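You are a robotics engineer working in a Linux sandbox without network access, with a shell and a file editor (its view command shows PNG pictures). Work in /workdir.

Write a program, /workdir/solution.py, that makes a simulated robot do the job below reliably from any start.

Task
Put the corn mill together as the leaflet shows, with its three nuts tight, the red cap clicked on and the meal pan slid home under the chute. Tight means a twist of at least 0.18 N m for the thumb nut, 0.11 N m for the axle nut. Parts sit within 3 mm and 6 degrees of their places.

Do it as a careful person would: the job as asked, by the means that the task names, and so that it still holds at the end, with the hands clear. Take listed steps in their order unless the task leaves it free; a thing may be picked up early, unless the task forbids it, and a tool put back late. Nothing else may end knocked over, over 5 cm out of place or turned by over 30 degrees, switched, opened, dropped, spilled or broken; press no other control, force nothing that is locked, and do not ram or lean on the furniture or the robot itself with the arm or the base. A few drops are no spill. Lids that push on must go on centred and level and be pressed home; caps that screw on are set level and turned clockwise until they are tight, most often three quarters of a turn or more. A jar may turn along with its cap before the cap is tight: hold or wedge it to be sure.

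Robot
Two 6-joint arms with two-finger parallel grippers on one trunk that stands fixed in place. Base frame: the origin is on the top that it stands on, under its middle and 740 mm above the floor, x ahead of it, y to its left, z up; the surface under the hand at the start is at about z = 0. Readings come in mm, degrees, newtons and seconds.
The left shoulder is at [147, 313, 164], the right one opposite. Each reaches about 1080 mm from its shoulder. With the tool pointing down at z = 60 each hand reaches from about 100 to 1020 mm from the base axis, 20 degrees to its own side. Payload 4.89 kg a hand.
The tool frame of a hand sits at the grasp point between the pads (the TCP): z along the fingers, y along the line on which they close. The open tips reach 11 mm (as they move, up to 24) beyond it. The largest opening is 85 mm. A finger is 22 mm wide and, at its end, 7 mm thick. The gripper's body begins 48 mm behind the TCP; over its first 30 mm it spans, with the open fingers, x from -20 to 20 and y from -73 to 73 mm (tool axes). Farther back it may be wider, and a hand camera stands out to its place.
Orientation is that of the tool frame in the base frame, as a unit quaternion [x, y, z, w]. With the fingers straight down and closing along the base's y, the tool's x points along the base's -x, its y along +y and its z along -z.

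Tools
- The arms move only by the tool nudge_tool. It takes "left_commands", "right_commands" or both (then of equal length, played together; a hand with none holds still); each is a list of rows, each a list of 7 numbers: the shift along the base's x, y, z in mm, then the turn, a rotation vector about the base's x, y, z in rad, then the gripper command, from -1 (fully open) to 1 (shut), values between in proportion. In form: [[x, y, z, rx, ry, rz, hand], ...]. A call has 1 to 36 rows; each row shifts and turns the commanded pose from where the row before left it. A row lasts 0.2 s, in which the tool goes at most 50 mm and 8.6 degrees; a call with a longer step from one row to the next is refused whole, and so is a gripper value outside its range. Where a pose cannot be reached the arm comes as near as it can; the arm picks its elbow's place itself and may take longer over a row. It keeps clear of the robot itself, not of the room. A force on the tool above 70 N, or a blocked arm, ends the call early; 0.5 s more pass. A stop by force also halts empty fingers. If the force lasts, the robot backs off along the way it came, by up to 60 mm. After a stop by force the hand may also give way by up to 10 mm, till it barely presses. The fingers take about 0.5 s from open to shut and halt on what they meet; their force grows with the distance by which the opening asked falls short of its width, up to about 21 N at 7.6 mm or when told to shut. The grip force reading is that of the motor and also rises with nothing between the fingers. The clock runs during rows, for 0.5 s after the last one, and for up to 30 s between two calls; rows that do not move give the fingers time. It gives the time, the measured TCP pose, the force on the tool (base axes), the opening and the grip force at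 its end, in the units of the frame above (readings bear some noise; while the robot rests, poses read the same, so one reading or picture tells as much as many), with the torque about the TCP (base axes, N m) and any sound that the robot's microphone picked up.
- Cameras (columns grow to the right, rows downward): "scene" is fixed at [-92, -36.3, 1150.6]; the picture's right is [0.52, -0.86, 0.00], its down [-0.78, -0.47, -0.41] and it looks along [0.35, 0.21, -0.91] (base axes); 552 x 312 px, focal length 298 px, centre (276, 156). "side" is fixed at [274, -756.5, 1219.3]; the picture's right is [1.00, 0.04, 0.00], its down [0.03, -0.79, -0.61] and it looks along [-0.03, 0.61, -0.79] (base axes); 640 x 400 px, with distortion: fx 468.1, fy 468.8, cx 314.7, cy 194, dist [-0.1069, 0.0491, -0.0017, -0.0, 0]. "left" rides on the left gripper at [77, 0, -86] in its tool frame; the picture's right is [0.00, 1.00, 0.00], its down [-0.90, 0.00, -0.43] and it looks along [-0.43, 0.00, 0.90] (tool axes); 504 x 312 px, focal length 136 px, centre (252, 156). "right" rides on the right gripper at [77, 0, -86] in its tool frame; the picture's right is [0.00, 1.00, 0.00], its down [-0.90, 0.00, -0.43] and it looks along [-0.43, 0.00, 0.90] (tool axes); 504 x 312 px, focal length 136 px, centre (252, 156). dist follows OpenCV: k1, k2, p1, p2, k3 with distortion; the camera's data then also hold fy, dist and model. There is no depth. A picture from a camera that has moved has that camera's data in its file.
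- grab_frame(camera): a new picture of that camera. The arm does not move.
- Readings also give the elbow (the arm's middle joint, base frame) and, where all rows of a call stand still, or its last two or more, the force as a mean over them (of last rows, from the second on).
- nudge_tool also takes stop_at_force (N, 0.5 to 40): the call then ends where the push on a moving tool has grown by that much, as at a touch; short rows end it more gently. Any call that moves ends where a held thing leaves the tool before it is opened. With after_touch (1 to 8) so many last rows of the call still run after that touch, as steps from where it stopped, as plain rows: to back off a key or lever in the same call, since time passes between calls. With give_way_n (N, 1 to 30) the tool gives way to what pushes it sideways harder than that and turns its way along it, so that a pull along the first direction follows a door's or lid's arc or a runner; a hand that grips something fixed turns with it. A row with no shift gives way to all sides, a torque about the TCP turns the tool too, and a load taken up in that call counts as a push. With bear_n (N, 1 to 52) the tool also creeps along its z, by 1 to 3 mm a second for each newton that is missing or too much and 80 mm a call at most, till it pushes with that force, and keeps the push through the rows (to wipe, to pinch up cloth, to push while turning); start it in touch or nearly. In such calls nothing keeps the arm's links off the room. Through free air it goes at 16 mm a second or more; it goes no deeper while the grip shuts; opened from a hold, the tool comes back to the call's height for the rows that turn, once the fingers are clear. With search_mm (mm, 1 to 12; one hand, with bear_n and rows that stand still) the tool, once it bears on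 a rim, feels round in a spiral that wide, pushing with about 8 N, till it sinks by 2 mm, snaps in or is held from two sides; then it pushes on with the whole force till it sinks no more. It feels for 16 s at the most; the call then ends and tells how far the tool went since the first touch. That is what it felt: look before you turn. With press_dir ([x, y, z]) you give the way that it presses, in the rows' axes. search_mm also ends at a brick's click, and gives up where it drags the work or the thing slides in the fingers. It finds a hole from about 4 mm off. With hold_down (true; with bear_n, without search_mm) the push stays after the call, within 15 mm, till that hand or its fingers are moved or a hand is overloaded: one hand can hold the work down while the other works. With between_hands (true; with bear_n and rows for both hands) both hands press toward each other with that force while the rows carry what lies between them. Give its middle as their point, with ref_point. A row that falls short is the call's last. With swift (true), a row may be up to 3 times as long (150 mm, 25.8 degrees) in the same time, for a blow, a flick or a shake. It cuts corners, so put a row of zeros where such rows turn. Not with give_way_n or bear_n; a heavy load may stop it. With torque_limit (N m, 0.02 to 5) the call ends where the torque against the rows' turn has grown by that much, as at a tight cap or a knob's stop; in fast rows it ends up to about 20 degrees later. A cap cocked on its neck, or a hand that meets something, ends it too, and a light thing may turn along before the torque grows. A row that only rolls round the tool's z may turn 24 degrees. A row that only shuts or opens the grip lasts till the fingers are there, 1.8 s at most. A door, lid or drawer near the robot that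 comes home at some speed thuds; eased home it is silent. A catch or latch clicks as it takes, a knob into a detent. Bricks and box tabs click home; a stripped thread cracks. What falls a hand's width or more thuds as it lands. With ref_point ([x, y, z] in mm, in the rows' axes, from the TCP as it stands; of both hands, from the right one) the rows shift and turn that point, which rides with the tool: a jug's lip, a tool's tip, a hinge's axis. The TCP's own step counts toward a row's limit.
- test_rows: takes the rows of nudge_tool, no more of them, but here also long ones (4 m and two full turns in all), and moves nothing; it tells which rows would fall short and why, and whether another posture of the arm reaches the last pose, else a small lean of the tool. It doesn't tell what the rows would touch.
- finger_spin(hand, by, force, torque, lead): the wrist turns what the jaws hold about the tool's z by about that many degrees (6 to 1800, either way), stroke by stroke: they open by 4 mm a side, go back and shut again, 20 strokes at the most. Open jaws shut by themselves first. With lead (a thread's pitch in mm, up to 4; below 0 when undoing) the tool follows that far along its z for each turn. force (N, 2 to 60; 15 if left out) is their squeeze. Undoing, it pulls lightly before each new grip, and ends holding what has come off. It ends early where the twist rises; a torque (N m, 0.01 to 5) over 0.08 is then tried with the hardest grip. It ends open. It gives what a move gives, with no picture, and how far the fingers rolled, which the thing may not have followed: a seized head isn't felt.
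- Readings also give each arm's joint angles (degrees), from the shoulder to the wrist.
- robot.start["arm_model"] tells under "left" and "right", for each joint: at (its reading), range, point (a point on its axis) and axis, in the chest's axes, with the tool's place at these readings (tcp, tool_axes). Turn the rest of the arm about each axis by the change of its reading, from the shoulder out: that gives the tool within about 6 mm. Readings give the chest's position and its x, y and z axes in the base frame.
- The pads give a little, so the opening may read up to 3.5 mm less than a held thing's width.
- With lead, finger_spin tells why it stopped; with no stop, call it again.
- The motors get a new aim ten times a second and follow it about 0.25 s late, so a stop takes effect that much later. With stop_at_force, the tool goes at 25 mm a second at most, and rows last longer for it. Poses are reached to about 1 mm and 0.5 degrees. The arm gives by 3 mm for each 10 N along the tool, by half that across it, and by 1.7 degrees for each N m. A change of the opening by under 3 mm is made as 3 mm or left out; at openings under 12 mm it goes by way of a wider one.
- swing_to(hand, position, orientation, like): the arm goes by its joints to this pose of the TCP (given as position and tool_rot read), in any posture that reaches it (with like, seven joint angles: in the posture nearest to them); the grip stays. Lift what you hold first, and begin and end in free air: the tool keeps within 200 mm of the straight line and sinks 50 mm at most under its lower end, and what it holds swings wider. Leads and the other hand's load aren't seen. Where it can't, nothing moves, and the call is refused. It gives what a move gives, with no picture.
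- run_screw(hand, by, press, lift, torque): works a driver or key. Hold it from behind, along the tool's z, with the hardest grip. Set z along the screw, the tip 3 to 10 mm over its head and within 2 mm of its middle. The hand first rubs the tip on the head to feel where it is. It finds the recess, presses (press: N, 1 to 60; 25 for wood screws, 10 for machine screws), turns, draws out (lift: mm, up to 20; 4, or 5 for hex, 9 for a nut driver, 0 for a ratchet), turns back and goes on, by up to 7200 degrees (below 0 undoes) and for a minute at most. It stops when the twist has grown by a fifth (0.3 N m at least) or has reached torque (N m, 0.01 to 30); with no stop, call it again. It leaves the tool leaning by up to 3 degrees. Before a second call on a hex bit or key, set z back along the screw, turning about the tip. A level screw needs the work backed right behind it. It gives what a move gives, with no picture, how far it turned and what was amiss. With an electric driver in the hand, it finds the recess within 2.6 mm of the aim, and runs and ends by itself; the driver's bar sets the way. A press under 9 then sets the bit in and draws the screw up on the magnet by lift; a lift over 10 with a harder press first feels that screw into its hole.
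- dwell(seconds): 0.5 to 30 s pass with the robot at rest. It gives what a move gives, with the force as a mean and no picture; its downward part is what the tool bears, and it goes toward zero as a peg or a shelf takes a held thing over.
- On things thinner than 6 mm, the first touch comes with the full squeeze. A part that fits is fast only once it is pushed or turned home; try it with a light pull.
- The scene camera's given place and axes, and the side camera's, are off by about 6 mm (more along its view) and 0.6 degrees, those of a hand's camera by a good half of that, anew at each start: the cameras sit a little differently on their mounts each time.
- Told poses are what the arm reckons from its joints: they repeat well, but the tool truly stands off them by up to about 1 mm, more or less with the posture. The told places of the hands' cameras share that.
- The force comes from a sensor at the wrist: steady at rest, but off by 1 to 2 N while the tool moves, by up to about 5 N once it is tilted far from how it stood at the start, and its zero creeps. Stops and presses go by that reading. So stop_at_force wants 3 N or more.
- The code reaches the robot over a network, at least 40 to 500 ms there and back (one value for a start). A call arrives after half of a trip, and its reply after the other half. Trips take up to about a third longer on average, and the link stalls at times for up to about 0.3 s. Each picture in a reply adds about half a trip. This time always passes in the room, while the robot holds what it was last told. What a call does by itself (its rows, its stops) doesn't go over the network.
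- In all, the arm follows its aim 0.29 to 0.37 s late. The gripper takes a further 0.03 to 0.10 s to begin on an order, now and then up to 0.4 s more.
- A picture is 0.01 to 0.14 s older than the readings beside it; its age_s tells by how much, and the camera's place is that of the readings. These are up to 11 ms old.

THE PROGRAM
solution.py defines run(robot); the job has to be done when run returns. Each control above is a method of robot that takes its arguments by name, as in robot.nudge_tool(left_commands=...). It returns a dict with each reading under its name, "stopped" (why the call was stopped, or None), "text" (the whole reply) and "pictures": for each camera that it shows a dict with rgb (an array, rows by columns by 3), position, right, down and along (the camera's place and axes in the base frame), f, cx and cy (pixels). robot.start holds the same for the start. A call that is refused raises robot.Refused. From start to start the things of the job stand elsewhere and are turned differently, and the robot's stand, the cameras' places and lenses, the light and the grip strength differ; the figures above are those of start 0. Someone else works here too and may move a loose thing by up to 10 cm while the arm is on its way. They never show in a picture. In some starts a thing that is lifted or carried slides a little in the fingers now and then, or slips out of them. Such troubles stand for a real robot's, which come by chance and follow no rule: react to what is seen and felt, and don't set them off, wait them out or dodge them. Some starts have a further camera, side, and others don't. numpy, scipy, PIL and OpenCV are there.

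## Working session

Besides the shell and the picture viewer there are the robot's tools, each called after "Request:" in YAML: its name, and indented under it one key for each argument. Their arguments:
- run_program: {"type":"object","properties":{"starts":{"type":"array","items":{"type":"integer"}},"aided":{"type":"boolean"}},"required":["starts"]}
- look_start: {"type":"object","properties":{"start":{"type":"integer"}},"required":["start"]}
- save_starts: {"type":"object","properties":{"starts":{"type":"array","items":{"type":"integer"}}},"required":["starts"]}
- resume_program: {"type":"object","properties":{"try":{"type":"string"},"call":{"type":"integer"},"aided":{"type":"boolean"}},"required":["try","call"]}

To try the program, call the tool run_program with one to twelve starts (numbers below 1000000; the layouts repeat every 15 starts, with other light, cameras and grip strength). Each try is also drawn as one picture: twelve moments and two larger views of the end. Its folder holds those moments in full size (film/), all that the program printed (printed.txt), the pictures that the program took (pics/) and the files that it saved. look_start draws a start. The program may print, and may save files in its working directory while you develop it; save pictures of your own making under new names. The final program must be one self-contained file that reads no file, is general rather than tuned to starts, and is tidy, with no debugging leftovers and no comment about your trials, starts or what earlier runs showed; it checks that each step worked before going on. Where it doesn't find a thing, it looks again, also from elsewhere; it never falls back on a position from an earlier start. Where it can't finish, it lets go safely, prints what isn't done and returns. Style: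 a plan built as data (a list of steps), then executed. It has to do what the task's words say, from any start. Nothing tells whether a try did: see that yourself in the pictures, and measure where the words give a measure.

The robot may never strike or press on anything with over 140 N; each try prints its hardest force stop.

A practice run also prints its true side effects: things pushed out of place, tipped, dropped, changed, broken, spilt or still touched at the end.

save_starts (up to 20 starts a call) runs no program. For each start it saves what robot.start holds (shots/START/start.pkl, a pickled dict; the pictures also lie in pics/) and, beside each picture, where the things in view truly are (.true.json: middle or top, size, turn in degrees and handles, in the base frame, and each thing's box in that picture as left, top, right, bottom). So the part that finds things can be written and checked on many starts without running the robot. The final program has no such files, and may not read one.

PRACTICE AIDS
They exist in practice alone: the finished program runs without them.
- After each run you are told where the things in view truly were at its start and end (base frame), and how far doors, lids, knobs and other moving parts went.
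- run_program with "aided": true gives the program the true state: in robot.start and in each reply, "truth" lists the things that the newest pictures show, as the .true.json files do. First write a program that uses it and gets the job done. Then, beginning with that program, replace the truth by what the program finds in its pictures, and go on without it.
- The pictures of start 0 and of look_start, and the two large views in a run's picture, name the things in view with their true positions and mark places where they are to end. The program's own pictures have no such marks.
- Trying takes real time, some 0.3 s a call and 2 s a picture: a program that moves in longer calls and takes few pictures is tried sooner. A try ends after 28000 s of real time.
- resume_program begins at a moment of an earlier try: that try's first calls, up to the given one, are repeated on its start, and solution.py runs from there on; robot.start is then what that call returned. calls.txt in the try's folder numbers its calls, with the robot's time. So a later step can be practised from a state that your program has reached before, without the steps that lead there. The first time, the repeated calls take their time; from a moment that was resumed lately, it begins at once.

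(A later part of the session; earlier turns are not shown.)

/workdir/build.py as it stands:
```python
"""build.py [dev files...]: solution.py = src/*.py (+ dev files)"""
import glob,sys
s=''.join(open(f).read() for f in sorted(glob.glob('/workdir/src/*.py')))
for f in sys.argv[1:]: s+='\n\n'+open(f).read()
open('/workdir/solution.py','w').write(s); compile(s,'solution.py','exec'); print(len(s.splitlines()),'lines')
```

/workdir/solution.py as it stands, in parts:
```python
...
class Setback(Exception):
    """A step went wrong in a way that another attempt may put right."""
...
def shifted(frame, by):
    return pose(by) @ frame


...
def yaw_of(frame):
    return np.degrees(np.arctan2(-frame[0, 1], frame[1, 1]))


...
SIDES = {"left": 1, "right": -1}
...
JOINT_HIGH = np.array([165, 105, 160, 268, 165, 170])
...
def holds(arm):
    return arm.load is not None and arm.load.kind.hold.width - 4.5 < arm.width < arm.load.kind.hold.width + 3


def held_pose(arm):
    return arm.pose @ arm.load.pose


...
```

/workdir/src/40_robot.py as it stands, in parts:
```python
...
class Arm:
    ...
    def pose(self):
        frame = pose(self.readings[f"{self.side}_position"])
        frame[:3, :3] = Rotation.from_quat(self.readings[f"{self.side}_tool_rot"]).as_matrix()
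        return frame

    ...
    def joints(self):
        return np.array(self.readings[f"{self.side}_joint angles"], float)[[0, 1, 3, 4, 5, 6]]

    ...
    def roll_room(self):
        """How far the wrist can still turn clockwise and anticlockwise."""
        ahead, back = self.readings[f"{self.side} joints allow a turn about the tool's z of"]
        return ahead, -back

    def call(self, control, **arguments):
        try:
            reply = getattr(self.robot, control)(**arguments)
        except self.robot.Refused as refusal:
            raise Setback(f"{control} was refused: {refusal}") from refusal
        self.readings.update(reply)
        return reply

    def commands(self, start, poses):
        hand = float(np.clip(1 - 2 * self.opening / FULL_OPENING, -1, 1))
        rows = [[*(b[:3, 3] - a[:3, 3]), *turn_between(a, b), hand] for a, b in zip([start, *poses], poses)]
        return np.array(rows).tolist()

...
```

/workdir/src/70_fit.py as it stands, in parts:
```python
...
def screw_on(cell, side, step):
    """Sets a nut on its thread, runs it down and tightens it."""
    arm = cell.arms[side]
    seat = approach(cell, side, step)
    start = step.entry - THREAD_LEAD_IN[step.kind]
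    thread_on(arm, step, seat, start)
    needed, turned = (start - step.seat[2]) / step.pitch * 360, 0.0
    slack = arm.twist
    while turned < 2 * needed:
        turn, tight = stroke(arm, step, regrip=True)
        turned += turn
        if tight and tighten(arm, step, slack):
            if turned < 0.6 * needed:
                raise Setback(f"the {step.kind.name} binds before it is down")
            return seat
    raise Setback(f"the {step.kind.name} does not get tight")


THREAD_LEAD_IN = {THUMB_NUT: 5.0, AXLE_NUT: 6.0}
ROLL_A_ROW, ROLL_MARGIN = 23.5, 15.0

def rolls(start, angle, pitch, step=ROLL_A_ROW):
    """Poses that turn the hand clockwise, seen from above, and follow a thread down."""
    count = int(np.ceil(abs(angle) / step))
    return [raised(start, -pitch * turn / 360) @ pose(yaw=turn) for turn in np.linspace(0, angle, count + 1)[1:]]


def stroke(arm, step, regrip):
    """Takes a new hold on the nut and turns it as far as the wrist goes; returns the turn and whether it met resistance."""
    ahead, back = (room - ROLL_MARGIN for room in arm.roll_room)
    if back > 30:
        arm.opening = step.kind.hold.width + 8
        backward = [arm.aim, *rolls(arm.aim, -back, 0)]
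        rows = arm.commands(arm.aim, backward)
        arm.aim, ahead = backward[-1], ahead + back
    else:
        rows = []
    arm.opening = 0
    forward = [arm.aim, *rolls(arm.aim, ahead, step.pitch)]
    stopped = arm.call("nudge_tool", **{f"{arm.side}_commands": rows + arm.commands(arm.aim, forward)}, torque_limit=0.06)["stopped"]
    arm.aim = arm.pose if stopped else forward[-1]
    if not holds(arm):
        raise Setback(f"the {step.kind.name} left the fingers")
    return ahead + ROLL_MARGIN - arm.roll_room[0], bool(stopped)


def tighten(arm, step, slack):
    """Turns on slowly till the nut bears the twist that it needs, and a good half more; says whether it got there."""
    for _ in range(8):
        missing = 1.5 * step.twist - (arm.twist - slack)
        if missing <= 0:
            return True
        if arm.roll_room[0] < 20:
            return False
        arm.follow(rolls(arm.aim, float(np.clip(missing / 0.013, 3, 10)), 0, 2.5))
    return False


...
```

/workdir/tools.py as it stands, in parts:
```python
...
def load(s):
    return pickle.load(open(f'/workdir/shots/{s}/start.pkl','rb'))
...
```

```bash
cd /workdir; python - <<'E'
s=open('src/40_robot.py').read()
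a=s.index("        ahead, back = self.readings"); b=s.index("    def call(self")
s=s[:a]+'''        roll = SIDES[self.side] * self.joints[5]
        return JOINT_HIGH[5] + roll, JOINT_HIGH[5] - roll

'''+s[b:]
open('src/40_robot.py','w').write(s)
s=open('src/70_fit.py').read()
s=s.replace("turn, tight = stroke(arm, step, regrip=True)","turn, tight = stroke(arm, step, axis)")
s=s.replace("    slack = arm.twist\n","    slack, axis = arm.twist, (seat[:2, 3] + held_pose(arm)[:2, 3]) / 2\n")
a=s.index("def stroke("); b=s.index("def tighten")
s=s[:a]+'''def stroke(arm, step, axis):
    """Takes a new hold on the nut and turns it as far as the wrist goes; returns the turn and whether it met resistance."""
    ahead, back = (room - ROLL_MARGIN for room in arm.roll_room)
    centred = pose((*axis, arm.aim[2, 3]), yaw_of(arm.aim), 180)
    backward = [arm.aim, *rolls(centred, -max(back, 1), 0)]
    forward = [backward[-1], *rolls(backward[-1], ahead + max(back, 1), step.pitch)]
    arm.opening = step.kind.hold.width + 8
    rows = arm.commands(arm.aim, backward)
    arm.opening = 0
    rows += arm.commands(backward[-1], forward)
    stopped = arm.call("nudge_tool", **{f"{arm.side}_commands": rows}, torque_limit=0.06)["stopped"]
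    arm.aim = arm.pose if stopped else forward[-1]
    arm.load.pose = shifted(arm.load.pose, arm.load.pose[:3, 3] * [-1, -1, 0])
    if not holds(arm):
        raise Setback(f"the {step.kind.name} left the fingers")
    return 2 * JOINT_HIGH[5] - ROLL_MARGIN - arm.roll_room[0], bool(stopped)


'''+s[b:]
s=s.replace("ROLL_A_ROW, ROLL_MARGIN = 23.5, 15.0","ROLL_A_ROW, ROLL_MARGIN = 23.5, 12.0")
open('src/70_fit.py','w').write(s)
E
python build.py dev/rec.py dev/log.py; python -m pyflakes solution.py 2>&1 | head
```

```text
1664 lines
python3.13: No module named pyflakes
```

Request:
run_program:
  starts: [35,38,40,44]
  aided: true

```text
start 35: the program ran to its end; ended at 695 s after 338 calls; force stops 0; side effects: none; picture: runs/019_start35/film.png
truly, at the start (base frame, mm): thrust ring middle [443.0, 100.0, 4.0], turned 95.0 degrees; square drive sleeve middle [106.0, 49.0, 50.0], turned -101.0 degrees; cone burr middle [378.0, 135.0, 12.0], turned 24.0 degrees; feed worm middle [531.0, 235.0, 19.0], turned -11.0 degrees; burr ring middle [362.0, 240.0, 6.0], turned -1.0 degrees; corn hopper middle [428.0, -421.0, 28.0], turned -110.0 degrees; stud spacer middle [222.0, -159.0, 4.0], turned -109.0 degrees; stud spacer middle [506.0, -97.0, 4.0], turned 112.0 degrees; spacing collar middle [163.0, 328.0, 8.0], turned -37.0 degrees; mill crank middle [298.0, 409.0, 29.0], turned 156.0 degrees; crank grip middle [284.0, -167.0, 20.0], turned -38.0 degrees; meal pan middle [262.0, -403.0, 16.0], turned -34.0 degrees; thumb nut middle [148.0, 116.0, 8.0], turned 117.0 degrees; thumb nut middle [82.0, -157.0, 8.0], turned -60.0 degrees; grip cap middle [330.0, -213.0, 7.0], turned 161.0 degrees; axle nut middle [121.0, -8.0, 10.0], turned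 -30.0 degrees
truly, at the end (base frame, mm): thrust ring middle [310.0, -21.0, 67.0], turned 135.0 degrees; square drive sleeve middle [310.0, -20.0, 121.0], turned -90.0 degrees; cone burr middle [310.0, -20.0, 86.0], turned 0.0 degrees; feed worm middle [309.0, -20.0, 117.0], turned -90.0 degrees; burr ring middle [310.0, -21.0, 86.0], turned 90.0 degrees; corn hopper middle [311.0, -19.0, 120.0], turned 90.0 degrees; stud spacer middle [310.0, -109.0, 101.0], turned -63.0 degrees; stud spacer middle [309.0, 69.0, 101.0], turned 165.0 degrees; spacing collar middle [163.0, 328.0, 8.0], turned -37.0 degrees; mill crank middle [339.0, 229.0, 29.0], turned -135.0 degrees; crank grip middle [284.0, -167.0, 20.0], turned -38.0 degrees; meal pan middle [237.0, -20.0, 26.0], turned 90.0 degrees; thumb nut middle [310.0, 68.0, 112.0], turned 21.0 degrees; thumb nut middle [310.0, -108.0, 112.0], turned -73.0 degrees; grip cap middle [330.0, -213.0, 7.0], turned 161.0 degrees; axle nut middle [121.0, -8.0, 10.0], turned -30.0 degrees

start 38: the program ran to its end; ended at 877 s after 447 calls; force stops 0; side effects: none; picture: runs/019_start38/film.png
truly, at the start (base frame, mm): thrust ring middle [328.0, 237.0, 4.0], turned -96.0 degrees; square drive sleeve middle [269.0, -57.0, 50.0], turned -103.0 degrees; cone burr middle [438.0, 208.0, 12.0], turned -118.0 degrees; feed worm middle [332.0, 597.0, 19.0], turned 103.0 degrees; burr ring middle [266.0, 407.0, 6.0], turned -27.0 degrees; corn hopper middle [368.0, -359.0, 28.0], turned -179.0 degrees; stud spacer middle [422.0, -108.0, 4.0], turned 127.0 degrees; stud spacer middle [140.0, 1.0, 4.0], turned -125.0 degrees; spacing collar middle [212.0, 230.0, 8.0], turned -172.0 degrees; mill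 crank middle [556.0, 405.0, 29.0], turned -134.0 degrees; crank grip middle [344.0, -48.0, 20.0], turned 74.0 degrees; meal pan middle [150.0, -264.0, 16.0], turned 49.0 degrees; thumb nut middle [146.0, 80.0, 8.0], turned -118.0 degrees; thumb nut middle [350.0, -152.0, 8.0], turned 137.0 degrees; axle nut middle [467.0, -18.0, 10.0], turned -79.0 degrees; leaflet middle [627.0, 36.0, 133.0], turned -89.0 degrees
truly, at the end (base frame, mm): square drive sleeve middle [309.0, 80.0, 121.0], turned -90.0 degrees; cone burr middle [310.0, 80.0, 86.0], turned -91.0 degrees; feed worm middle [310.0, 80.0, 117.0], turned -88.0 degrees; burr ring middle [310.0, 79.0, 86.0], turned 90.0 degrees; corn hopper middle [309.0, 79.0, 120.0], turned 90.0 degrees; stud spacer middle [310.0, 168.0, 101.0], turned 158.0 degrees; stud spacer middle [310.0, -8.0, 101.0], turned -141.0 degrees; spacing collar middle [212.0, 230.0, 8.0], turned -172.0 degrees; mill crank middle [478.0, 328.0, 29.0], turned -135.0 degrees; crank grip middle [344.0, -48.0, 20.0], turned 74.0 degrees; meal pan middle [237.0, 81.0, 26.0], turned 90.0 degrees; thumb nut middle [310.0, 168.0, 112.0], turned 148.0 degrees; thumb nut middle [310.0, -8.0, 112.0], turned 174.0 degrees; axle nut middle [467.0, -18.0, 10.0], turned -79.0 degrees; leaflet middle [627.0, 36.0, 133.0], turned -89.0 degrees; succulent middle [670.0, -680.0, 53.0], turned -90.0 degrees

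start 40: the program ran to its end; ended at 1200 s after 569 calls; force stops 2, the hardest at 70 N; side effects: none; picture: runs/019_start40/film.png
truly, at the start (base frame, mm): thrust ring middle [359.0, 154.0, 4.0], turned -168.0 degrees; square drive sleeve middle [336.0, 375.0, 50.0], turned 148.0 degrees; cone burr middle [259.0, 158.0, 12.0], turned -77.0 degrees; feed worm middle [516.0, 357.0, 19.0], turned 141.0 degrees; burr ring middle [59.0, 220.0, 6.0], turned -66.0 degrees; corn hopper middle [406.0, -329.0, 28.0], turned -15.0 degrees; stud spacer middle [430.0, 29.0, 4.0], turned 72.0 degrees; stud spacer middle [315.0, -154.0, 4.0], turned -94.0 degrees; spacing collar middle [128.0, -21.0, 8.0], turned 52.0 degrees; mill crank middle [472.0, 171.0, 29.0], turned 82.0 degrees; crank grip middle [383.0, -210.0, 20.0], turned 174.0 degrees; meal pan middle [205.0, -237.0, 16.0], turned -91.0 degrees; thumb nut middle [409.0, -91.0, 8.0], turned -136.0 degrees; thumb nut middle [324.0, -447.0, 8.0], turned -152.0 degrees; grip cap middle [209.0, -356.0, 7.0], turned -12.0 degrees; axle nut middle [256.0, -142.0, 10.0], turned -55.0 degrees
truly, at the end (base frame, mm): thrust ring middle [310.0, -20.0, 67.0], turned 101.0 degrees; square drive sleeve middle [310.0, -19.0, 121.0], turned 91.0 degrees; cone burr middle [310.0, -19.0, 86.0], turned -89.0 degrees; feed worm middle [310.0, -20.0, 117.0], turned 90.0 degrees; burr ring middle [310.0, -21.0, 86.0], turned -90.0 degrees; corn hopper middle [310.0, -20.0, 120.0], turned 90.0 degrees; stud spacer middle [309.0, 68.0, 101.0], turned 72.0 degrees; stud spacer middle [310.0, -108.0, 101.0], turned -65.0 degrees; spacing collar middle [128.0, -21.0, 8.0], turned 52.0 degrees;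 mill crank middle [472.0, 171.0, 29.0], turned 82.0 degrees; crank grip middle [383.0, -210.0, 20.0], turned 174.0 degrees; meal pan middle [237.0, -20.0, 26.0], turned 90.0 degrees; thumb nut middle [310.0, 68.0, 112.0], turned 162.0 degrees; thumb nut middle [310.0, -108.0, 112.0], turned -77.0 degrees; grip cap middle [209.0, -356.0, 7.0], turned -12.0 degrees; axle nut middle [256.0, -142.0, 10.0], turned -55.0 degrees

start 44: the program ran to its end; ended at 722 s after 337 calls; force stops 0; side effects: none; picture: runs/019_start44/film.png
truly, at the start (base frame, mm): thrust ring middle [144.0, -22.0, 4.0], turned 157.0 degrees; square drive sleeve middle [445.0, 110.0, 50.0], turned 84.0 degrees; cone burr middle [444.0, 17.0, 12.0], turned 25.0 degrees; feed worm middle [449.0, 203.0, 19.0], turned -36.0 degrees; burr ring middle [253.0, 133.0, 6.0], turned 3.0 degrees; corn hopper middle [482.0, -406.0, 28.0], turned 17.0 degrees; stud spacer middle [134.0, -104.0, 4.0], turned 95.0 degrees; stud spacer middle [242.0, -206.0, 4.0], turned 164.0 degrees; spacing collar middle [106.0, 172.0, 8.0], turned 72.0 degrees; mill crank middle [491.0, 301.0, 29.0], turned 172.0 degrees; crank grip middle [277.0, -338.0, 20.0], turned -119.0 degrees; meal pan middle [302.0, -534.0, 16.0], turned -153.0 degrees; thumb nut middle [392.0, -230.0, 8.0], turned 7.0 degrees; thumb nut middle [428.0, -134.0, 8.0], turned 136.0 degrees; grip cap middle [192.0, -336.0, 7.0], turned -129.0 degrees; axle nut middle [155.0, -149.0, 10.0], turned -176.0 degrees
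truly, at the end (base frame, mm): thrust ring middle [310.0, -70.0, 67.0], turned 129.0 degrees; square drive sleeve middle [309.0, -70.0, 121.0], turned 91.0 degrees; cone burr middle [310.0, -70.0, 86.0], turned 0.0 degrees; feed worm middle [310.0, -70.0, 117.0], turned -1.0 degrees; burr ring middle [309.0, -69.0, 86.0], turned -90.0 degrees; corn hopper middle [309.0, -71.0, 119.0], turned 90.0 degrees; stud spacer middle [310.0, 18.0, 101.0], turned 81.0 degrees; stud spacer middle [310.0, -158.0, 101.0], turned 89.0 degrees; spacing collar middle [106.0, 172.0, 8.0], turned 72.0 degrees; mill crank middle [411.0, 220.0, 29.0], turned 180.0 degrees; crank grip middle [277.0, -338.0, 20.0], turned -119.0 degrees; meal pan middle [237.0, -70.0, 26.0], turned -90.0 degrees; thumb nut middle [310.0, -158.0, 112.0], turned 26.0 degrees; thumb nut middle [310.0, 18.0, 112.0], turned 66.0 degrees; grip cap middle [192.0, -336.0, 7.0], turned -129.0 degrees; axle nut middle [250.0, -218.0, 10.0], turned 153.0 degrees
```

```bash
cd /workdir; cut -c1-230 runs/019_start35/log.txt | head -120
```

```text
[81] prepared {'left': array([310.2 , -21.09,  -0.19]), 'right': array([310.55, -20.18,  -0.32])} 16 [('meal pan', np.float64(0.42)), ('axle nut', np.float64(0.4))]
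[81] PICK meal pan [ 264. -404.] left lean 0 worth 11.3 park 10 call 46
[116]   lifted w 56.2 held [-18.48   0.    32.85] true-est [ 1.3 -0.2  1. ] yaw -0.2 tilt 0/0.2
[120]   measured [-0.26 -0.36  1.29] match 0.45 true-est [1.6 0.9 1.1] yaw 0.3 tilt 0/0.5
[126]   sink to 8.8 stop foot [-108.2    0.1   10.7] F [ 0.4 -0.2  0.3] true-est [-2.  -0.  -0.7] yaw -0.1 tilt 1/0.1 
[134] DONE meal pan (array([-73.6,   0.2,  10. ]), 90.0, 0) call 65
[134] PICK thrust ring [443.  99.] left lean 0 worth 12.6 park 45 call 65
[146]   lifted w 27.3 held [-1.13  0.   25.45] true-est [-0.2 -0.   0.5] yaw 0.0 tilt 0/0.0
[148]   measured [-0.02 -0.15  0.46] match 0.62 true-est [ 0.2  0.6 -0.4] yaw 0.0 tilt 0/0.0
[155]   sink to 119.5 stop foot [ -0.1  -0.2 172.6] F [ 1.  -0.1  0.6] true-est [-0.1  0.3 -0.6] yaw 0.0 tilt 1/0.0 
[162]   stay {'bear_n': 8, 'search_mm': 4} moved [  0.    0.3 -60.6] F [ 0.9 -0.1  0.9] stopped in row 3 (left hand): it sank and bears again, or is held from true-est [-0.  1. -1.] yaw 0.0 tilt 2/0.1 
[162]   sink to 119.5 free foot [ -0.2   0.1 112. ] F [ 0.9 -0.1  0.9] true-est [-0.  1. -1.] yaw 0.0 tilt 2/0.1 
[165] DONE thrust ring (array([-0.6,  0.2, 63. ]), 135.0, 0) call 83
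[165] PICK square drive sleeve [106.  48.] left lean 0 worth 14.3 park 45 call 83
[174]   lifted w 16.0 held [ 0.46  0.   98.88] true-est [-0.5 -0.1  0.7] yaw 0.3 tilt 0/0.3
[176]   measured [-0.33 -0.06 -1.42] match 0.63 true-est [-0.7  0.9  2. ] yaw 0.2 tilt 0/0.1
[186]   sink to 69.3 stop foot [ 0.3 -0.  73.2] F [ 0.   0.1 -1.2] true-est [-0.5  1.1 -2.2] yaw 0.2 tilt 0/0.1 
[188] DONE square drive sleeve (array([-0.6,  0.2, 71. ]), -90.0, 0) call 97
[188] PICK cone burr [378. 135.] left lean 0 worth 12.8 park 45 call 97
[198]   lifted w 51.9 held [-0.22  0.   21.62] true-est [0.3 0.  0.3] yaw -0.3 tilt 0/0.1
[201]   measured [ 0.07  0.14 -0.17] match 0.40 true-est [-0.2 -0.4  1.1] yaw -0.1 tilt 0/0.3
[207]   sink to 122.5 stop foot [  0.2   0.3 169.6] F [ 0.7 -0.1 -2.3] true-est [-0.4 -0.2 -0.6] yaw -0.2 tilt 0/0.3 
[214]   stay {'bear_n': 8, 'search_mm': 4} moved [ -0.1   1.9 -53.3] F [ 0.6 -0.1 -2.4] stopped in row 3 (left hand): it sank and bears again, or is held from true-est [-0.4 -0.2 -1.3] yaw -0.1 tilt 1/0.1 
[214]   sink to 122.5 free foot [  0.2   2.3 116.3] F [ 0.6 -0.1 -2.4] true-est [-0.4 -0.2 -1.3] yaw -0.1 tilt 1/0.1 
[217] DONE cone burr (array([-0.6,  0.2, 74. ]), -1.0, 0) call 113
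[217] PICK feed worm [532. 233.] left lean 0 worth 11.1 park 45 call 113
[227]   lifted w 34.3 held [ 0.06  0.   44.13] true-est [-0.1 -0.2  0.8] yaw 0.1 tilt 0/0.1
[231]   measured [ 0.03 -0.4  -0.05] match 0.59 true-est [-0.1  1.   0.5] yaw -0.0 tilt 0/0.4
[242]   sink to 96.3 stop foot [-0.4 -0.1 98.7] F [0.8 0.5 0.5] true-est [-0.8  0.2 -0.7] yaw -0.0 tilt 0/0.2 
[245] DONE feed worm (array([-1.6,  0.2, 98. ]), -90.0, 0) call 129
[245] PICK burr ring [363. 238.] left lean 0 worth 12.3 park 45 call 129
[255]   lifted w 28.1 held [-61.43   0.    24.51] true-est [ 0.2 -0.1  0.4] yaw 0.0 tilt 0/0.4
[259]   measured [ 0.12 -0.02  0.36] match 0.38 true-est [0.3 0.9 0.5] yaw 0.1 tilt 0/0.5
[271]   sink to 78.3 stop foot [ 0.2  0.1 79.8] F [ 1.   0.7 -2.1] true-est [-0.4  0.   0.2] yaw 0.1 tilt 0/0.2 
[274] DONE burr ring (array([-0.6, -0.8, 80. ]), 90.0, 0) call 145
[274] PICK corn hopper [ 428. -422.] right lean 0 worth 12.2 park 45 call 145
[290]   lifted w 28.1 held [-78.05   0.    23.48] true-est [ 1.2 -0.1  0.9] yaw -0.5 tilt 0/0.3
[297]   measured [-0.04 -0.01  0.85] match 0.17 true-est [ 1.6  0.4 -0.3] yaw -0.1 tilt 0/0.5
[307]   sink to 90.2 stop foot [ -0.    0.2 107.8] F [ 0.9  2.  -2.6] true-est [-0.5 -1.  -1.8] yaw 0.4 tilt 1/0.2 
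[326]   stay {'bear_n': 8, 'search_mm': 4} moved [  1.4   2.5 -18. ] F [-2.4 -8.9  6.9]  true-est [-0.4 -1.5  2.3] yaw 0.0 tilt 0/0.3 
[326]   sink to 90.2 free foot [ 0.9  2.7 89.7] F [-2.4 -8.9  6.9] true-est [-0.4 -1.5  2.3] yaw 0.0 tilt 0/0.3 
[330] DONE corn hopper (array([ 0.4,  1.2, 92. ]), 90.0, 0) call 163
[330] PICK stud spacer [507. -98.] right lean 0 worth 12.5 park 45 call 163
[339]   lifted w 19.5 held [ 1.43  0.   24.73] true-est [ 1.6 -0.  -0.2] yaw 0.0 tilt 1/0.0
[342]   measured [-0.08 -0.09 -0.03] match 0.30 true-est [ 1.7  0.7 -0.1] yaw 0.0 tilt 1/0.7
[348]   sink to 95.2 stop foot [ -0.2  87.9 116.9] F [-0.6  0.  -0.4] true-est [-0.3 -1.7  0.1] yaw 0.0 tilt 1/0.3 
[355]   stay {'bear_n': 8, 'search_mm': 4} moved [ -0.2   1.5 -20.4] F [ 0.9 -1.1  1.5] stopped in row 3 (right hand): it sank and bears again, or is held fro true-est [-0.3 -0.   0.5] yaw 0.0 tilt 1/0.9 
[356]   sink to 95.2 free foot [-0.2 89.2 96.4] F [ 0.5 -1.4  2.9] true-est [-0.3 -0.   0.6] yaw 0.0 tilt 1/0.9 
[359] DONE stud spacer (array([-0.6, 89.2, 97. ]), 165.0, 0) call 181
[359] PICK stud spacer [ 222. -160.] right lean 0 worth 12.4 park 45 call 181
[369]   lifted w 19.5 held [-0.23  0.   25.97] true-est [ 0.5  0.4 -0.2] yaw 0.0 tilt 0/0.4
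[371]   measured [-0.03  0.05 -1.07] match 0.21 true-est [0.8 0.3 0.7] yaw 0.0 tilt 0/0.3
[375]   sink to 95.2 stop foot [  0.2 -87.7  97.9] F [ 0.6 -0.3  0.6] true-est [-0.7 -1.1 -0.9] yaw 0.0 tilt 0/0.3 
[378] DONE stud spacer (array([ -0.6, -88.8,  97. ]), -63.0, 0) call 195
[378] PICK thumb nut [148. 116.] right lean 0 worth 14.2 park 45 call 195
[388]   lifted w 28.1 held [-0.44  0.   28.62] true-est [1.2 0.8 0.3] yaw 0.0 tilt 2/0.0
[390]   measured [-0.05  0.28  0.59] match 0.77 true-est [0.7 0.4 0.2] yaw 0.0 tilt 2/0.3
[394]   sink to 109.5 stop foot [  0.5  87.7 116.4] F [ 0.1 -0.6 -0.1] true-est [-0.1 -0.5  0.6] yaw 0.0 tilt 2/0.2 
[397]   stay {'bear_n': 8, 'search_mm': 4} moved [-0.9  0.8 -5.9] F [ 0.3 -0.2  0.5] stopped in row 3 (right hand): it sank and bears again, or is held fro true-est [-0.1 -0.6  0.5] yaw 0.0 tilt 0/0.3 
[398]   sink to 109.5 free foot [ -0.5  88.8 110.5] F [-0.3 -1.1  2.8] true-est [-0.1 -0.7  0.5] yaw 0.0 tilt 0/0.3 
[403]   stroke 179.0 True T 0.07 F [ 0.  -1.1  0.8] w 27.3 true-est [-0.6 -0.1  1.3] yaw 0.0 tilt 0/0.2 
[416]   tighten False T 0.03 slack 0.02 
[423]   stroke 316.0 False T 0.04 F [ 0.3 -1.2  2.4] w 28.1 true-est [-0.4  0.1  1.1] yaw 0.0 tilt 0/0.2 
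[430]   stroke 316.0 False T 0.02 F [ 0.3 -4.6  1.7] w 27.3 true-est [-0.4  0.2  1.8] yaw 0.0 tilt 0/0.1 
[436]   stroke 42.0 True T -0.01 F [ 0.4 -0.3 -0.1] w 28.1 true-est [-0.3 -0.1  2.2] yaw 0.0 tilt 0/0.2 
[448]   tighten False T 0.0 slack 0.02 
[455]   stroke 316.0 False T 0.03 F [ 0.6 -0.1  0. ] w 28.1 true-est [-0.6 -0.4  2.1] yaw 0.0 tilt 0/0.2 
[462]   stroke 316.0 False T 0.02 F [-0.8 -1.8  2.3] w 27.3 true-est [-0.5 -0.3  2.2] yaw 0.0 tilt 0/0.2 
[472]   stroke 316.0 False T 0.03 F [ 0.2 -0.2  2.3] w 28.1 true-est [-0.5  0.   2.6] yaw 0.0 tilt 0/0.2 
[479]   stroke 272.0 True T -0.11 F [ 0.3 -0.4  0.3] w 26.9 true-est [-0.5 -0.4  4.4] yaw 0.0 tilt 0/0.1 
[484]   tighten True T 0.32 slack 0.02 
[487] DONE thumb nut (array([ -0.6,  88.2, 105. ]), 21.0, 0) call 240
[487] PICK thumb nut [  82. -157.] right lean 0 worth 14.0 park 45 call 240
[496]   lifted w 27.3 held [ 0.61  0.   29.75] true-est [ 0.7 -0.8 -0.1] yaw 0.0 tilt 0/0.2
[499]   measured [-0.02 -0.07 -0.13] match 0.73 true-est [ 0.8 -0.8  0.6] yaw 0.0 tilt 0/0.2
[504]   sink to 109.5 stop foot [ -0.3 -88.7 111.1] F [ 0.2 -1.3 -0.8] true-est [-0.2  0.8 -0.1] yaw 0.0 tilt 0/0.3 
[512]   stroke 140.0 True T 0.01 F [ 1.9 -1.2 -0.9] w 27.7 true-est [-0.   0.3 -0.7] yaw 0.0 tilt 0/0.5 
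[525]   tighten False T 0.02 slack -0.01 
[532]   stroke 316.0 False T 0.04 F [ 0.  -0.8  2.7] w 27.3 true-est [-0.2  0.2 -1.2] yaw 0.0 tilt 0/0.7 
[540]   stroke 316.0 False T 0.03 F [-0.7 -0.9  2.6] w 28.1 true-est [-0.3  0.4 -0.4] yaw 0.0 tilt 0/0.5 
[547]   stroke 316.0 False T 0.02 F [-0.5 -0.7  3.2] w 27.3 true-est [-0.4  0.2  0.9] yaw 0.0 tilt 0/0.5 
[556]   stroke 316.0 False T 0.02 F [ 0.1 -0.7 -0.5] w 28.1 true-est [-0.4  0.1  1.5] yaw 0.0 tilt 0/0.7 
[563]   stroke 316.0 False T 0.03 F [ 0.  -0.6  2.8] w 27.3 true-est [-0.7  0.1  1.6] yaw 0.0 tilt 0/0.5 
[571]   stroke 250.0 True T -0.05 F [-0.3 -1.   0.7] w 28.1 true-est [-0.5  0.1  2.1] yaw 0.0 tilt 0/0.6 
[580]   tighten False T 0.03 slack -0.01 
[585]   stroke 2.0 True T -0.1 F [ 1.3 -0.5  0. ] w 27.3 true-est [-0.4  0.1  1.9] yaw 0.0 tilt 0/0.4 
[592]   tighten True T 0.33 slack -0.01 
[595] DONE thumb nut (array([ -0.6, -87.8, 105. ]), -73.0, 0) call 282
[595] PICK mill crank [314. 401.] right lean 0 worth 12.4 park 10 call 282
[614]   lifted w 33.9 held [-0.15  0.   28.01] true-est [-0.5  0.6  0.7] yaw -0.5 tilt 0/0.2
[617]   measured [-0.01  0.02  0.83] match 0.27 true-est [-0.6 -0.5  0.3] yaw -0.2 tilt 0/0.9
[626] PICK mill crank [310. 360.] right lean 0 worth 13.6 park 45 call 297
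[641]   lifted w 33.9 held [-0.14  0.   28.06] true-est [-0.3 -0.3  0. ] yaw 0.4 tilt 0/0.2
[642]   measured [-0.15 -0.04 -0.77] match 0.24 true-est [-0.7 -0.1  1.4] yaw -0.0 tilt 0/0.3
[651] PICK mill crank [310. 280.] right lean 0 worth 14.3 park 45 call 312
[662]   lifted w 33.9 held [-0.21  0.   28.45] true-est [-0.3 -0.9  0.2] yaw -0.0 tilt 0/0.1
[665]   measured [-0.2  -0.06 -0.18] match 0.26 true-est [-0.3  0.1 -0.1] yaw 0.1 tilt 0/0.4
[673] PICK mill crank [350. 240.] right lean 0 worth 14.4 park 45 call 325
[685]   lifted w 33.9 held [-0.63  0.   28.21] true-est [ 0.1 -0.2  0.9] yaw 0.1 tilt 0/0.3
[687]   measured [-0.16 -0.05  1.11] match 0.24 true-est [ 1.  -0.6 -1. ] yaw 0.2 tilt 0/1.3
[695] !! Not done: spacing collar, mill crank, axle nut, crank grip, grip cap (the spacing collar cannot be reached)
[695] END
```

```bash
cd /workdir; ls; wc -l src/*; cat build.py
```

```text
ba0.py
build.py
cal018.pkl
dev
devlib.py
efit.py
kin.py
lay.py
millfit.pkl
millfit.py
mills.pkl
mk.py
partfit.py
pics
runs
selfan.py
selffit.py
shots
solution.py
src
start0
t1.py
t2.py
t_kin.py
tools.py
v
vt.py
  125 src/10_geometry.py
  134 src/20_parts.py
  239 src/30_arm.py
   81 src/32_grasp.py
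  252 src/35_vision.py
   84 src/40_robot.py
  179 src/50_cell.py
  183 src/60_carry.py
  203 src/70_fit.py
   87 src/80_plan.py
 1567 total
"""build.py [dev files...]: solution.py = src/*.py (+ dev files)"""
import glob,sys
s=''.join(open(f).read() for f in sorted(glob.glob('/workdir/src/*.py')))
for f in sys.argv[1:]: s+='\n\n'+open(f).read()
open('/workdir/solution.py','w').write(s); compile(s,'solution.py','exec'); print(len(s.splitlines()),'lines')
```

```bash
cd /workdir; cat src/10_geometry.py src/20_parts.py
```

```text
"""Puts the corn mill together in the order of its leaflet.

The hand cameras are calibrated on the mill's fixed body. Every part is then looked for,
measured from close by, gripped, measured again in the fingers and fitted by feel, and each
step is checked before the next begins. Lengths are in mm, angles in degrees, poses are
4 x 4 matrices in the robot's base frame.
"""
import itertools
from dataclasses import dataclass, field, replace

import cv2
import numpy as np
from scipy.spatial.transform import Rotation


class Setback(Exception):
    """A step went wrong in a way that another attempt may put right."""


class Stuck(Exception):
    """The job cannot go on."""


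# ---------------------------------------------------------------- geometry

UP = np.array([0.0, 0.0, 1.0])


def pose(at=(0, 0, 0), yaw=0.0, pitch=0.0):
    """The frame at a point, turned about z and then about its own y."""
    (cy, cp), (sy, sp) = np.cos(np.radians([yaw, pitch])), np.sin(np.radians([yaw, pitch]))
    return np.array([[cy * cp, -sy, cy * sp, at[0]], [sy * cp, cy, sy * sp, at[1]],
                     [-sp, 0, cp, at[2]], [0, 0, 0, 1.0]])


def small_pose(six):
    """The frame given by a shift and a rotation vector in degrees."""
    frame = pose(six[:3])
    frame[:3, :3] = cv2.Rodrigues(np.radians(np.array(six[3:6], float)))[0]
    return frame


def inverse(frame):
    return np.linalg.inv(frame)


def carry(frame, points):
    return np.asarray(points, float) @ frame[:3, :3].T + frame[:3, 3]


def shifted(frame, by):
    return pose(by) @ frame


def raised(frame, by):
    return shifted(frame, (0, 0, by))


def yaw_of(frame):
    return np.degrees(np.arctan2(-frame[0, 1], frame[1, 1]))


def lean_of(frame):
    """The angle between the frame's z and straight up."""
    return np.degrees(np.arccos(np.clip(frame[2, 2], -1, 1)))


def wrap(angle, period=360.0):
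    return (angle + period / 2) % period - period / 2


def length(vectors):
    return np.sqrt((np.asarray(vectors) ** 2).sum(-1))


def unit(vectors):
    return vectors / np.maximum(length(vectors), 1e-9)[..., None]


def gap(a, b):
    """The level distance between two frames."""
    return float(length(a[:2, 3] - b[:2, 3]))


def turn_between(a, b):
    """The rotation vector (rad, base axes) that takes frame a to frame b."""
    return Rotation.from_matrix(b[:3, :3] @ a[:3, :3].T).as_rotvec()


def line(a, b, step, turn=8.0):
    """Evenly spaced poses after a, up to and including b."""
    shift, spin = b[:3, 3] - a[:3, 3], turn_between(a, b)
    count = int(np.ceil(max(length(shift) / step, np.degrees(length(spin)) / turn, 1)))
    share = np.arange(1, count + 1)[:, None] / count
    frames = np.tile(np.eye(4), (count, 1, 1))
    frames[:, :3, :3] = Rotation.from_rotvec(share * spin).as_matrix() @ a[:3, :3]
    frames[:, :3, 3] = a[:3, 3] + share * shift
    return frames


def drum(radius, z0, z1, at=(0, 0), top=None):
    """An upright cylinder or cone, in the form that depth_off takes."""
    return (*at, 0, 0, radius, radius if top is None else top, z0, z1)


def block(x0, x1, y0, y1, z0, z1):
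    """An upright box, in the form that depth_off takes."""
    return ((x0 + x1) / 2, (y0 + y1) / 2, abs(x1 - x0) / 2, abs(y1 - y0) / 2, 0, 0, z0, z1)


def depth_off(solids, points):
    """The signed distance of points from the nearest of the solids."""
    x, y, half_x, half_y, r0, r1, z0, z1 = np.array(solids, float).T
    px, py, pz = (points[..., k, None] for k in range(3))
    dx, dy = abs(px - x) - half_x, abs(py - y) - half_y
    radius = r0 + (r1 - r0) * np.clip((pz - z0) / (z1 - z0), 0, 1)
    side = np.hypot(np.maximum(dx, 0), np.maximum(dy, 0)) + np.minimum(np.maximum(dx, dy), 0) - radius
    end = np.maximum(z0 - pz, pz - z1)
    return (np.hypot(np.maximum(side, 0), np.maximum(end, 0)) + np.minimum(np.maximum(side, end), 0)).min(-1)


def off_segment(points, a, b):
    along = b - a
    share = np.clip(((points - a) * along).sum(-1) / (along * along).sum(-1), 0, 1)
    return length(points - a - share[..., None] * along)


# ---------------------------------------------------------------- how things look

# Weights on red, green and blue (with the wood at 1, 1, 1) under which a colour stands out by about 1.
TINTS = np.array([[-2.2, 3.05, -0.85], [1.85, -2.6, 0.75], [0, 1.8, -1.8], [0, -2.4, 2.4],
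                  [-0.65, -0.65, -0.65], [0.65, 0.65, 0.65]], np.float32)
GREEN, RED, YELLOW, PALE, DARK, LIGHT = range(6)
FAR_SIDE, ALL_ROUND, NEAR_SIDE = -1, 0, 1


def edge_rows(points, normals, z, tint, shows):
    """Level edge points as rows (x, y, z, normal x, normal y, tint, side on which the edge shows)."""
    ones = np.ones((len(points), 1))
    return np.hstack([points, z * ones, normals * ones, tint * ones, shows * ones])


def circle(radius, z, tint, shows=FAR_SIDE, at=(0, 0), arc=(0, 360)):
    """A round edge; a negative radius makes it the rim of a hole."""
    count = int(np.clip(abs(radius) * np.radians(arc[1] - arc[0]) / 2.5, 16, 60))
    angles = np.radians(np.linspace(*arc, 2 * count + 1)[1::2])
    normals = np.stack([np.cos(angles), np.sin(angles)], -1)
    return edge_rows(at + abs(radius) * normals, np.sign(radius) * normals, z, tint, shows)


def sides(corners, z, tint, shows=FAR_SIDE, trim=2.0):
    """The straight edges between corners, with the face on their left."""
    rows = []
    for a, b in zip(np.array(corners, float), np.array(corners[1:], float)):
        along, count = unit(b - a), int(np.clip(length(b - a) / 3, 7, 40))
        rows.append(edge_rows(np.linspace(a + trim * along, b - trim * along, count), (along[1], -along[0]), z, tint, shows))
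    return np.vstack(rows)


def oblong(x0, x1, y0, y1):
    return [(x0, y0), (x1, y0), (x1, y1), (x0, y1), (x0, y0)]


def round_hole(radius, z, at=(0, 0)):
    return circle(-radius, z, LIGHT, ALL_ROUND, at)


def square_hole(z, half=8.0):
    return sides(oblong(-half, half, -half, half)[::-1], z, LIGHT, ALL_ROUND)


def ears(start, z, tint):
    return np.vstack([sides(way * np.array([(start, -14), (102, -14), (102, 14), (start, 14)]), z, tint) for way in (1, -1)])


# ---------------------------------------------------------------- the mill and its parts

@dataclass
class Hold:
    """How a part is gripped: its width there, the height of the finger tips, and the choices of (x, yaw) on it."""
    width: float
    low: float
    spots: tuple = tuple((0, yaw) for yaw in range(0, 360, 15))


@dataclass(eq=False)
class Kind:
    """A sort of thing. Its origin lies at its foot; it looks the same every period degrees, 0 if it is round."""
    name: str
    period: float
    hold: Hold
    solids: list
    edges: list
    count: int = 1

    def __post_init__(self):
        self.edges = np.vstack(self.edges)
        x, y, half_x, half_y, r0, r1, z0, z1 = np.array(self.solids, float).T
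        self.height = z1.max()
        self.radius = (np.hypot(abs(x) + half_x, abs(y) + half_y) + np.maximum(r0, r1)).max()
        self.extent = np.hypot(self.radius, self.height)
        grid = np.mgrid[-108:109:12, -48:49:12, 4:self.height:8].reshape(3, -1).T
        inside = grid[depth_off(self.solids, grid) < 1]
        self.balls = np.c_[inside, np.full(len(inside), 7.0)]


@dataclass(eq=False)
class Thing:
    """Something seen: how well it matched, and how far it may lie from where it was seen."""
    kind: Kind
    pose: np.ndarray
    match: float = 1.0
    doubt: float = 1.0


STUD_SPAN = 88.0
MILL = Kind("mill", 360, None,
            [block(-112, 55, -75, 75, 0, 10), drum(46.5, 50, 81), drum(30, 10, 50), block(-14, 14, -102, 102, 64, 80),
             block(-69, -40, -14, 14, 50, 69), drum(4, 66, 186), drum(3, 80, 116, (0, STUD_SPAN)), drum(3, 80, 116, (0, -STUD_SPAN))],
            [sides(oblong(-111.5, 54.5, -74.5, 74.5), 10, GREEN, trim=4),
             *(sides(way * np.array([(13.5, 50), (13.5, 101.3), (-13.5, 101.3), (-13.5, 50)]), 80, GREEN) for way in (1, -1)),
             circle(46.5, 81, GREEN, arc=(-65, 65)), circle(-39.7, 81, LIGHT, ALL_ROUND)])
LEAFLET = Kind("leaflet", 360, None,
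               [block(15 * step, 193 - 6 * step, -211, 211, 29.5 * step, 29.5 * (step + 1)) for step in range(9)],
               [sides([(14, 210), (0, 210), (0, -210), (14, -210)], 0, PALE, ALL_ROUND)])
PAN = Kind("meal pan", 180, Hold(56, 14, ((-18, 0), (18, 180), (-12, 0), (12, 180), (0, 0), (0, 180))), [block(-33, 33, -28, 28, 0, 32)],
           [sides(oblong(-33, 33, -28, 28), 32, PALE, ALL_ROUND, trim=9)])
THRUST_RING = Kind("thrust ring", 0, Hold(28, 1.5), [drum(14, 0, 8)],
                   [circle(13.9, 7.5, YELLOW), round_hole(4.3, 8.3), circle(13.4, 0.7, YELLOW, NEAR_SIDE)])
SLEEVE = Kind("square drive sleeve", 90, Hold(16, 75, ((0, 0), (0, 90), (0, 180), (0, 270))),
              [drum(15, 0, 3), block(-8, 8, -8, 8, 0, 100)],
              [sides(oblong(-8, 8, -8, 8), 100, PALE, ALL_ROUND), round_hole(4.3, 100), circle(15.1, 3, PALE)])
CONE = Kind("cone burr", 90, Hold(52, 1.5), [drum(26, 0, 24, top=17)],
            [circle(25.5, 1.5, DARK, ALL_ROUND), square_hole(24)])
WORM = Kind("feed worm", 90, Hold(35, 22), [drum(17.5, 0, 38)], [circle(18.1, 36.8, PALE), square_hole(38)])
BURR_RING = Kind("burr ring", 180, Hold(28, 1.5, ((-62, 0), (62, 180))),
                 [drum(47, 0, 12), block(-102, 102, -14, 14, 0, 12)],
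                 [circle(47, 12, PALE, arc=(22, 158)), circle(47, 12, PALE, arc=(202, 338)), ears(48, 12, PALE),
                  circle(-23, 12, PALE, ALL_ROUND), *(round_hole(3.7, 12, (way * STUD_SPAN, 0)) for way in (1, -1))])
HOPPER = Kind("corn hopper", 180, Hold(28, 0.8, ((-78, 0), (78, 180))),
              [drum(30, 0, 55, top=50), block(-102, 102, -14, 14, 0, 5)],
              [circle(49.7, 55, RED), ears(55, 5, RED)])
SPACER = Kind("stud spacer", 0, Hold(20, 1.5), [drum(10, 0, 8)],
              [circle(10, 7.5, DARK), round_hole(3.6, 8), circle(9.8, 0.7, DARK, NEAR_SIDE)], count=2)
THUMB_NUT = Kind("thumb nut", 0, Hold(28, 5), [drum(14, 0, 15)],
                 [circle(13.6, 14.3, YELLOW), round_hole(2.9, 15.2), circle(12.9, 6, YELLOW, NEAR_SIDE)], count=2)
COLLAR = Kind("spacing collar", 90, Hold(32, 5), [drum(16, 0, 16)], [circle(16, 16, PALE), square_hole(16)])
PIN_SPAN = 100.0
CRANK = Kind("mill crank", 360, Hold(34, 6, ((0, 0), (0, 180))),
             [drum(17, 0, 20), drum(19, 0, 21, (-60, 0)), block(-60, 100, -8, 8, 0, 9), drum(12.5, 0, 9, (PIN_SPAN, 0)),
              drum(4.5, 9, 58.5, (PIN_SPAN, 0))],
             [circle(16.7, 20, GREEN, arc=(35, 145)), circle(16.7, 20, GREEN, arc=(215, 325)), square_hole(20),
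              circle(18.5, 20.5, GREEN, at=(-60, 0), arc=(35, 325)), circle(12.5, 9, GREEN, at=(PIN_SPAN, 0), arc=(-130, 130)),
              sides([(22, -8), (88, -8)], 9, GREEN), sides([(88, 8), (22, 8)], 9, GREEN)])
AXLE_NUT = Kind("axle nut", 0, Hold(34, 5), [drum(17, 0, 20)], [circle(16.1, 19.4, DARK), circle(16.4, 1, DARK, NEAR_SIDE)])
GRIP = Kind("crank grip", 0, Hold(27, 20), [drum(13.5, 0, 40)], [round_hole(4.1, 40)])
CAP = Kind("grip cap", 0, Hold(18, 3), [drum(9, 0, 11), drum(7, 11, 14)], [circle(9, 11, RED), circle(8.5, 0.5, RED, NEAR_SIDE)])
PARTS = [HOPPER, BURR_RING, CRANK, PAN, CONE, WORM, COLLAR, SLEEVE, AXLE_NUT, THUMB_NUT, THRUST_RING, SPACER, CAP, GRIP]
LOOKALIKE = {THRUST_RING: THUMB_NUT, THUMB_NUT: THRUST_RING, WORM: COLLAR, COLLAR: WORM}
```

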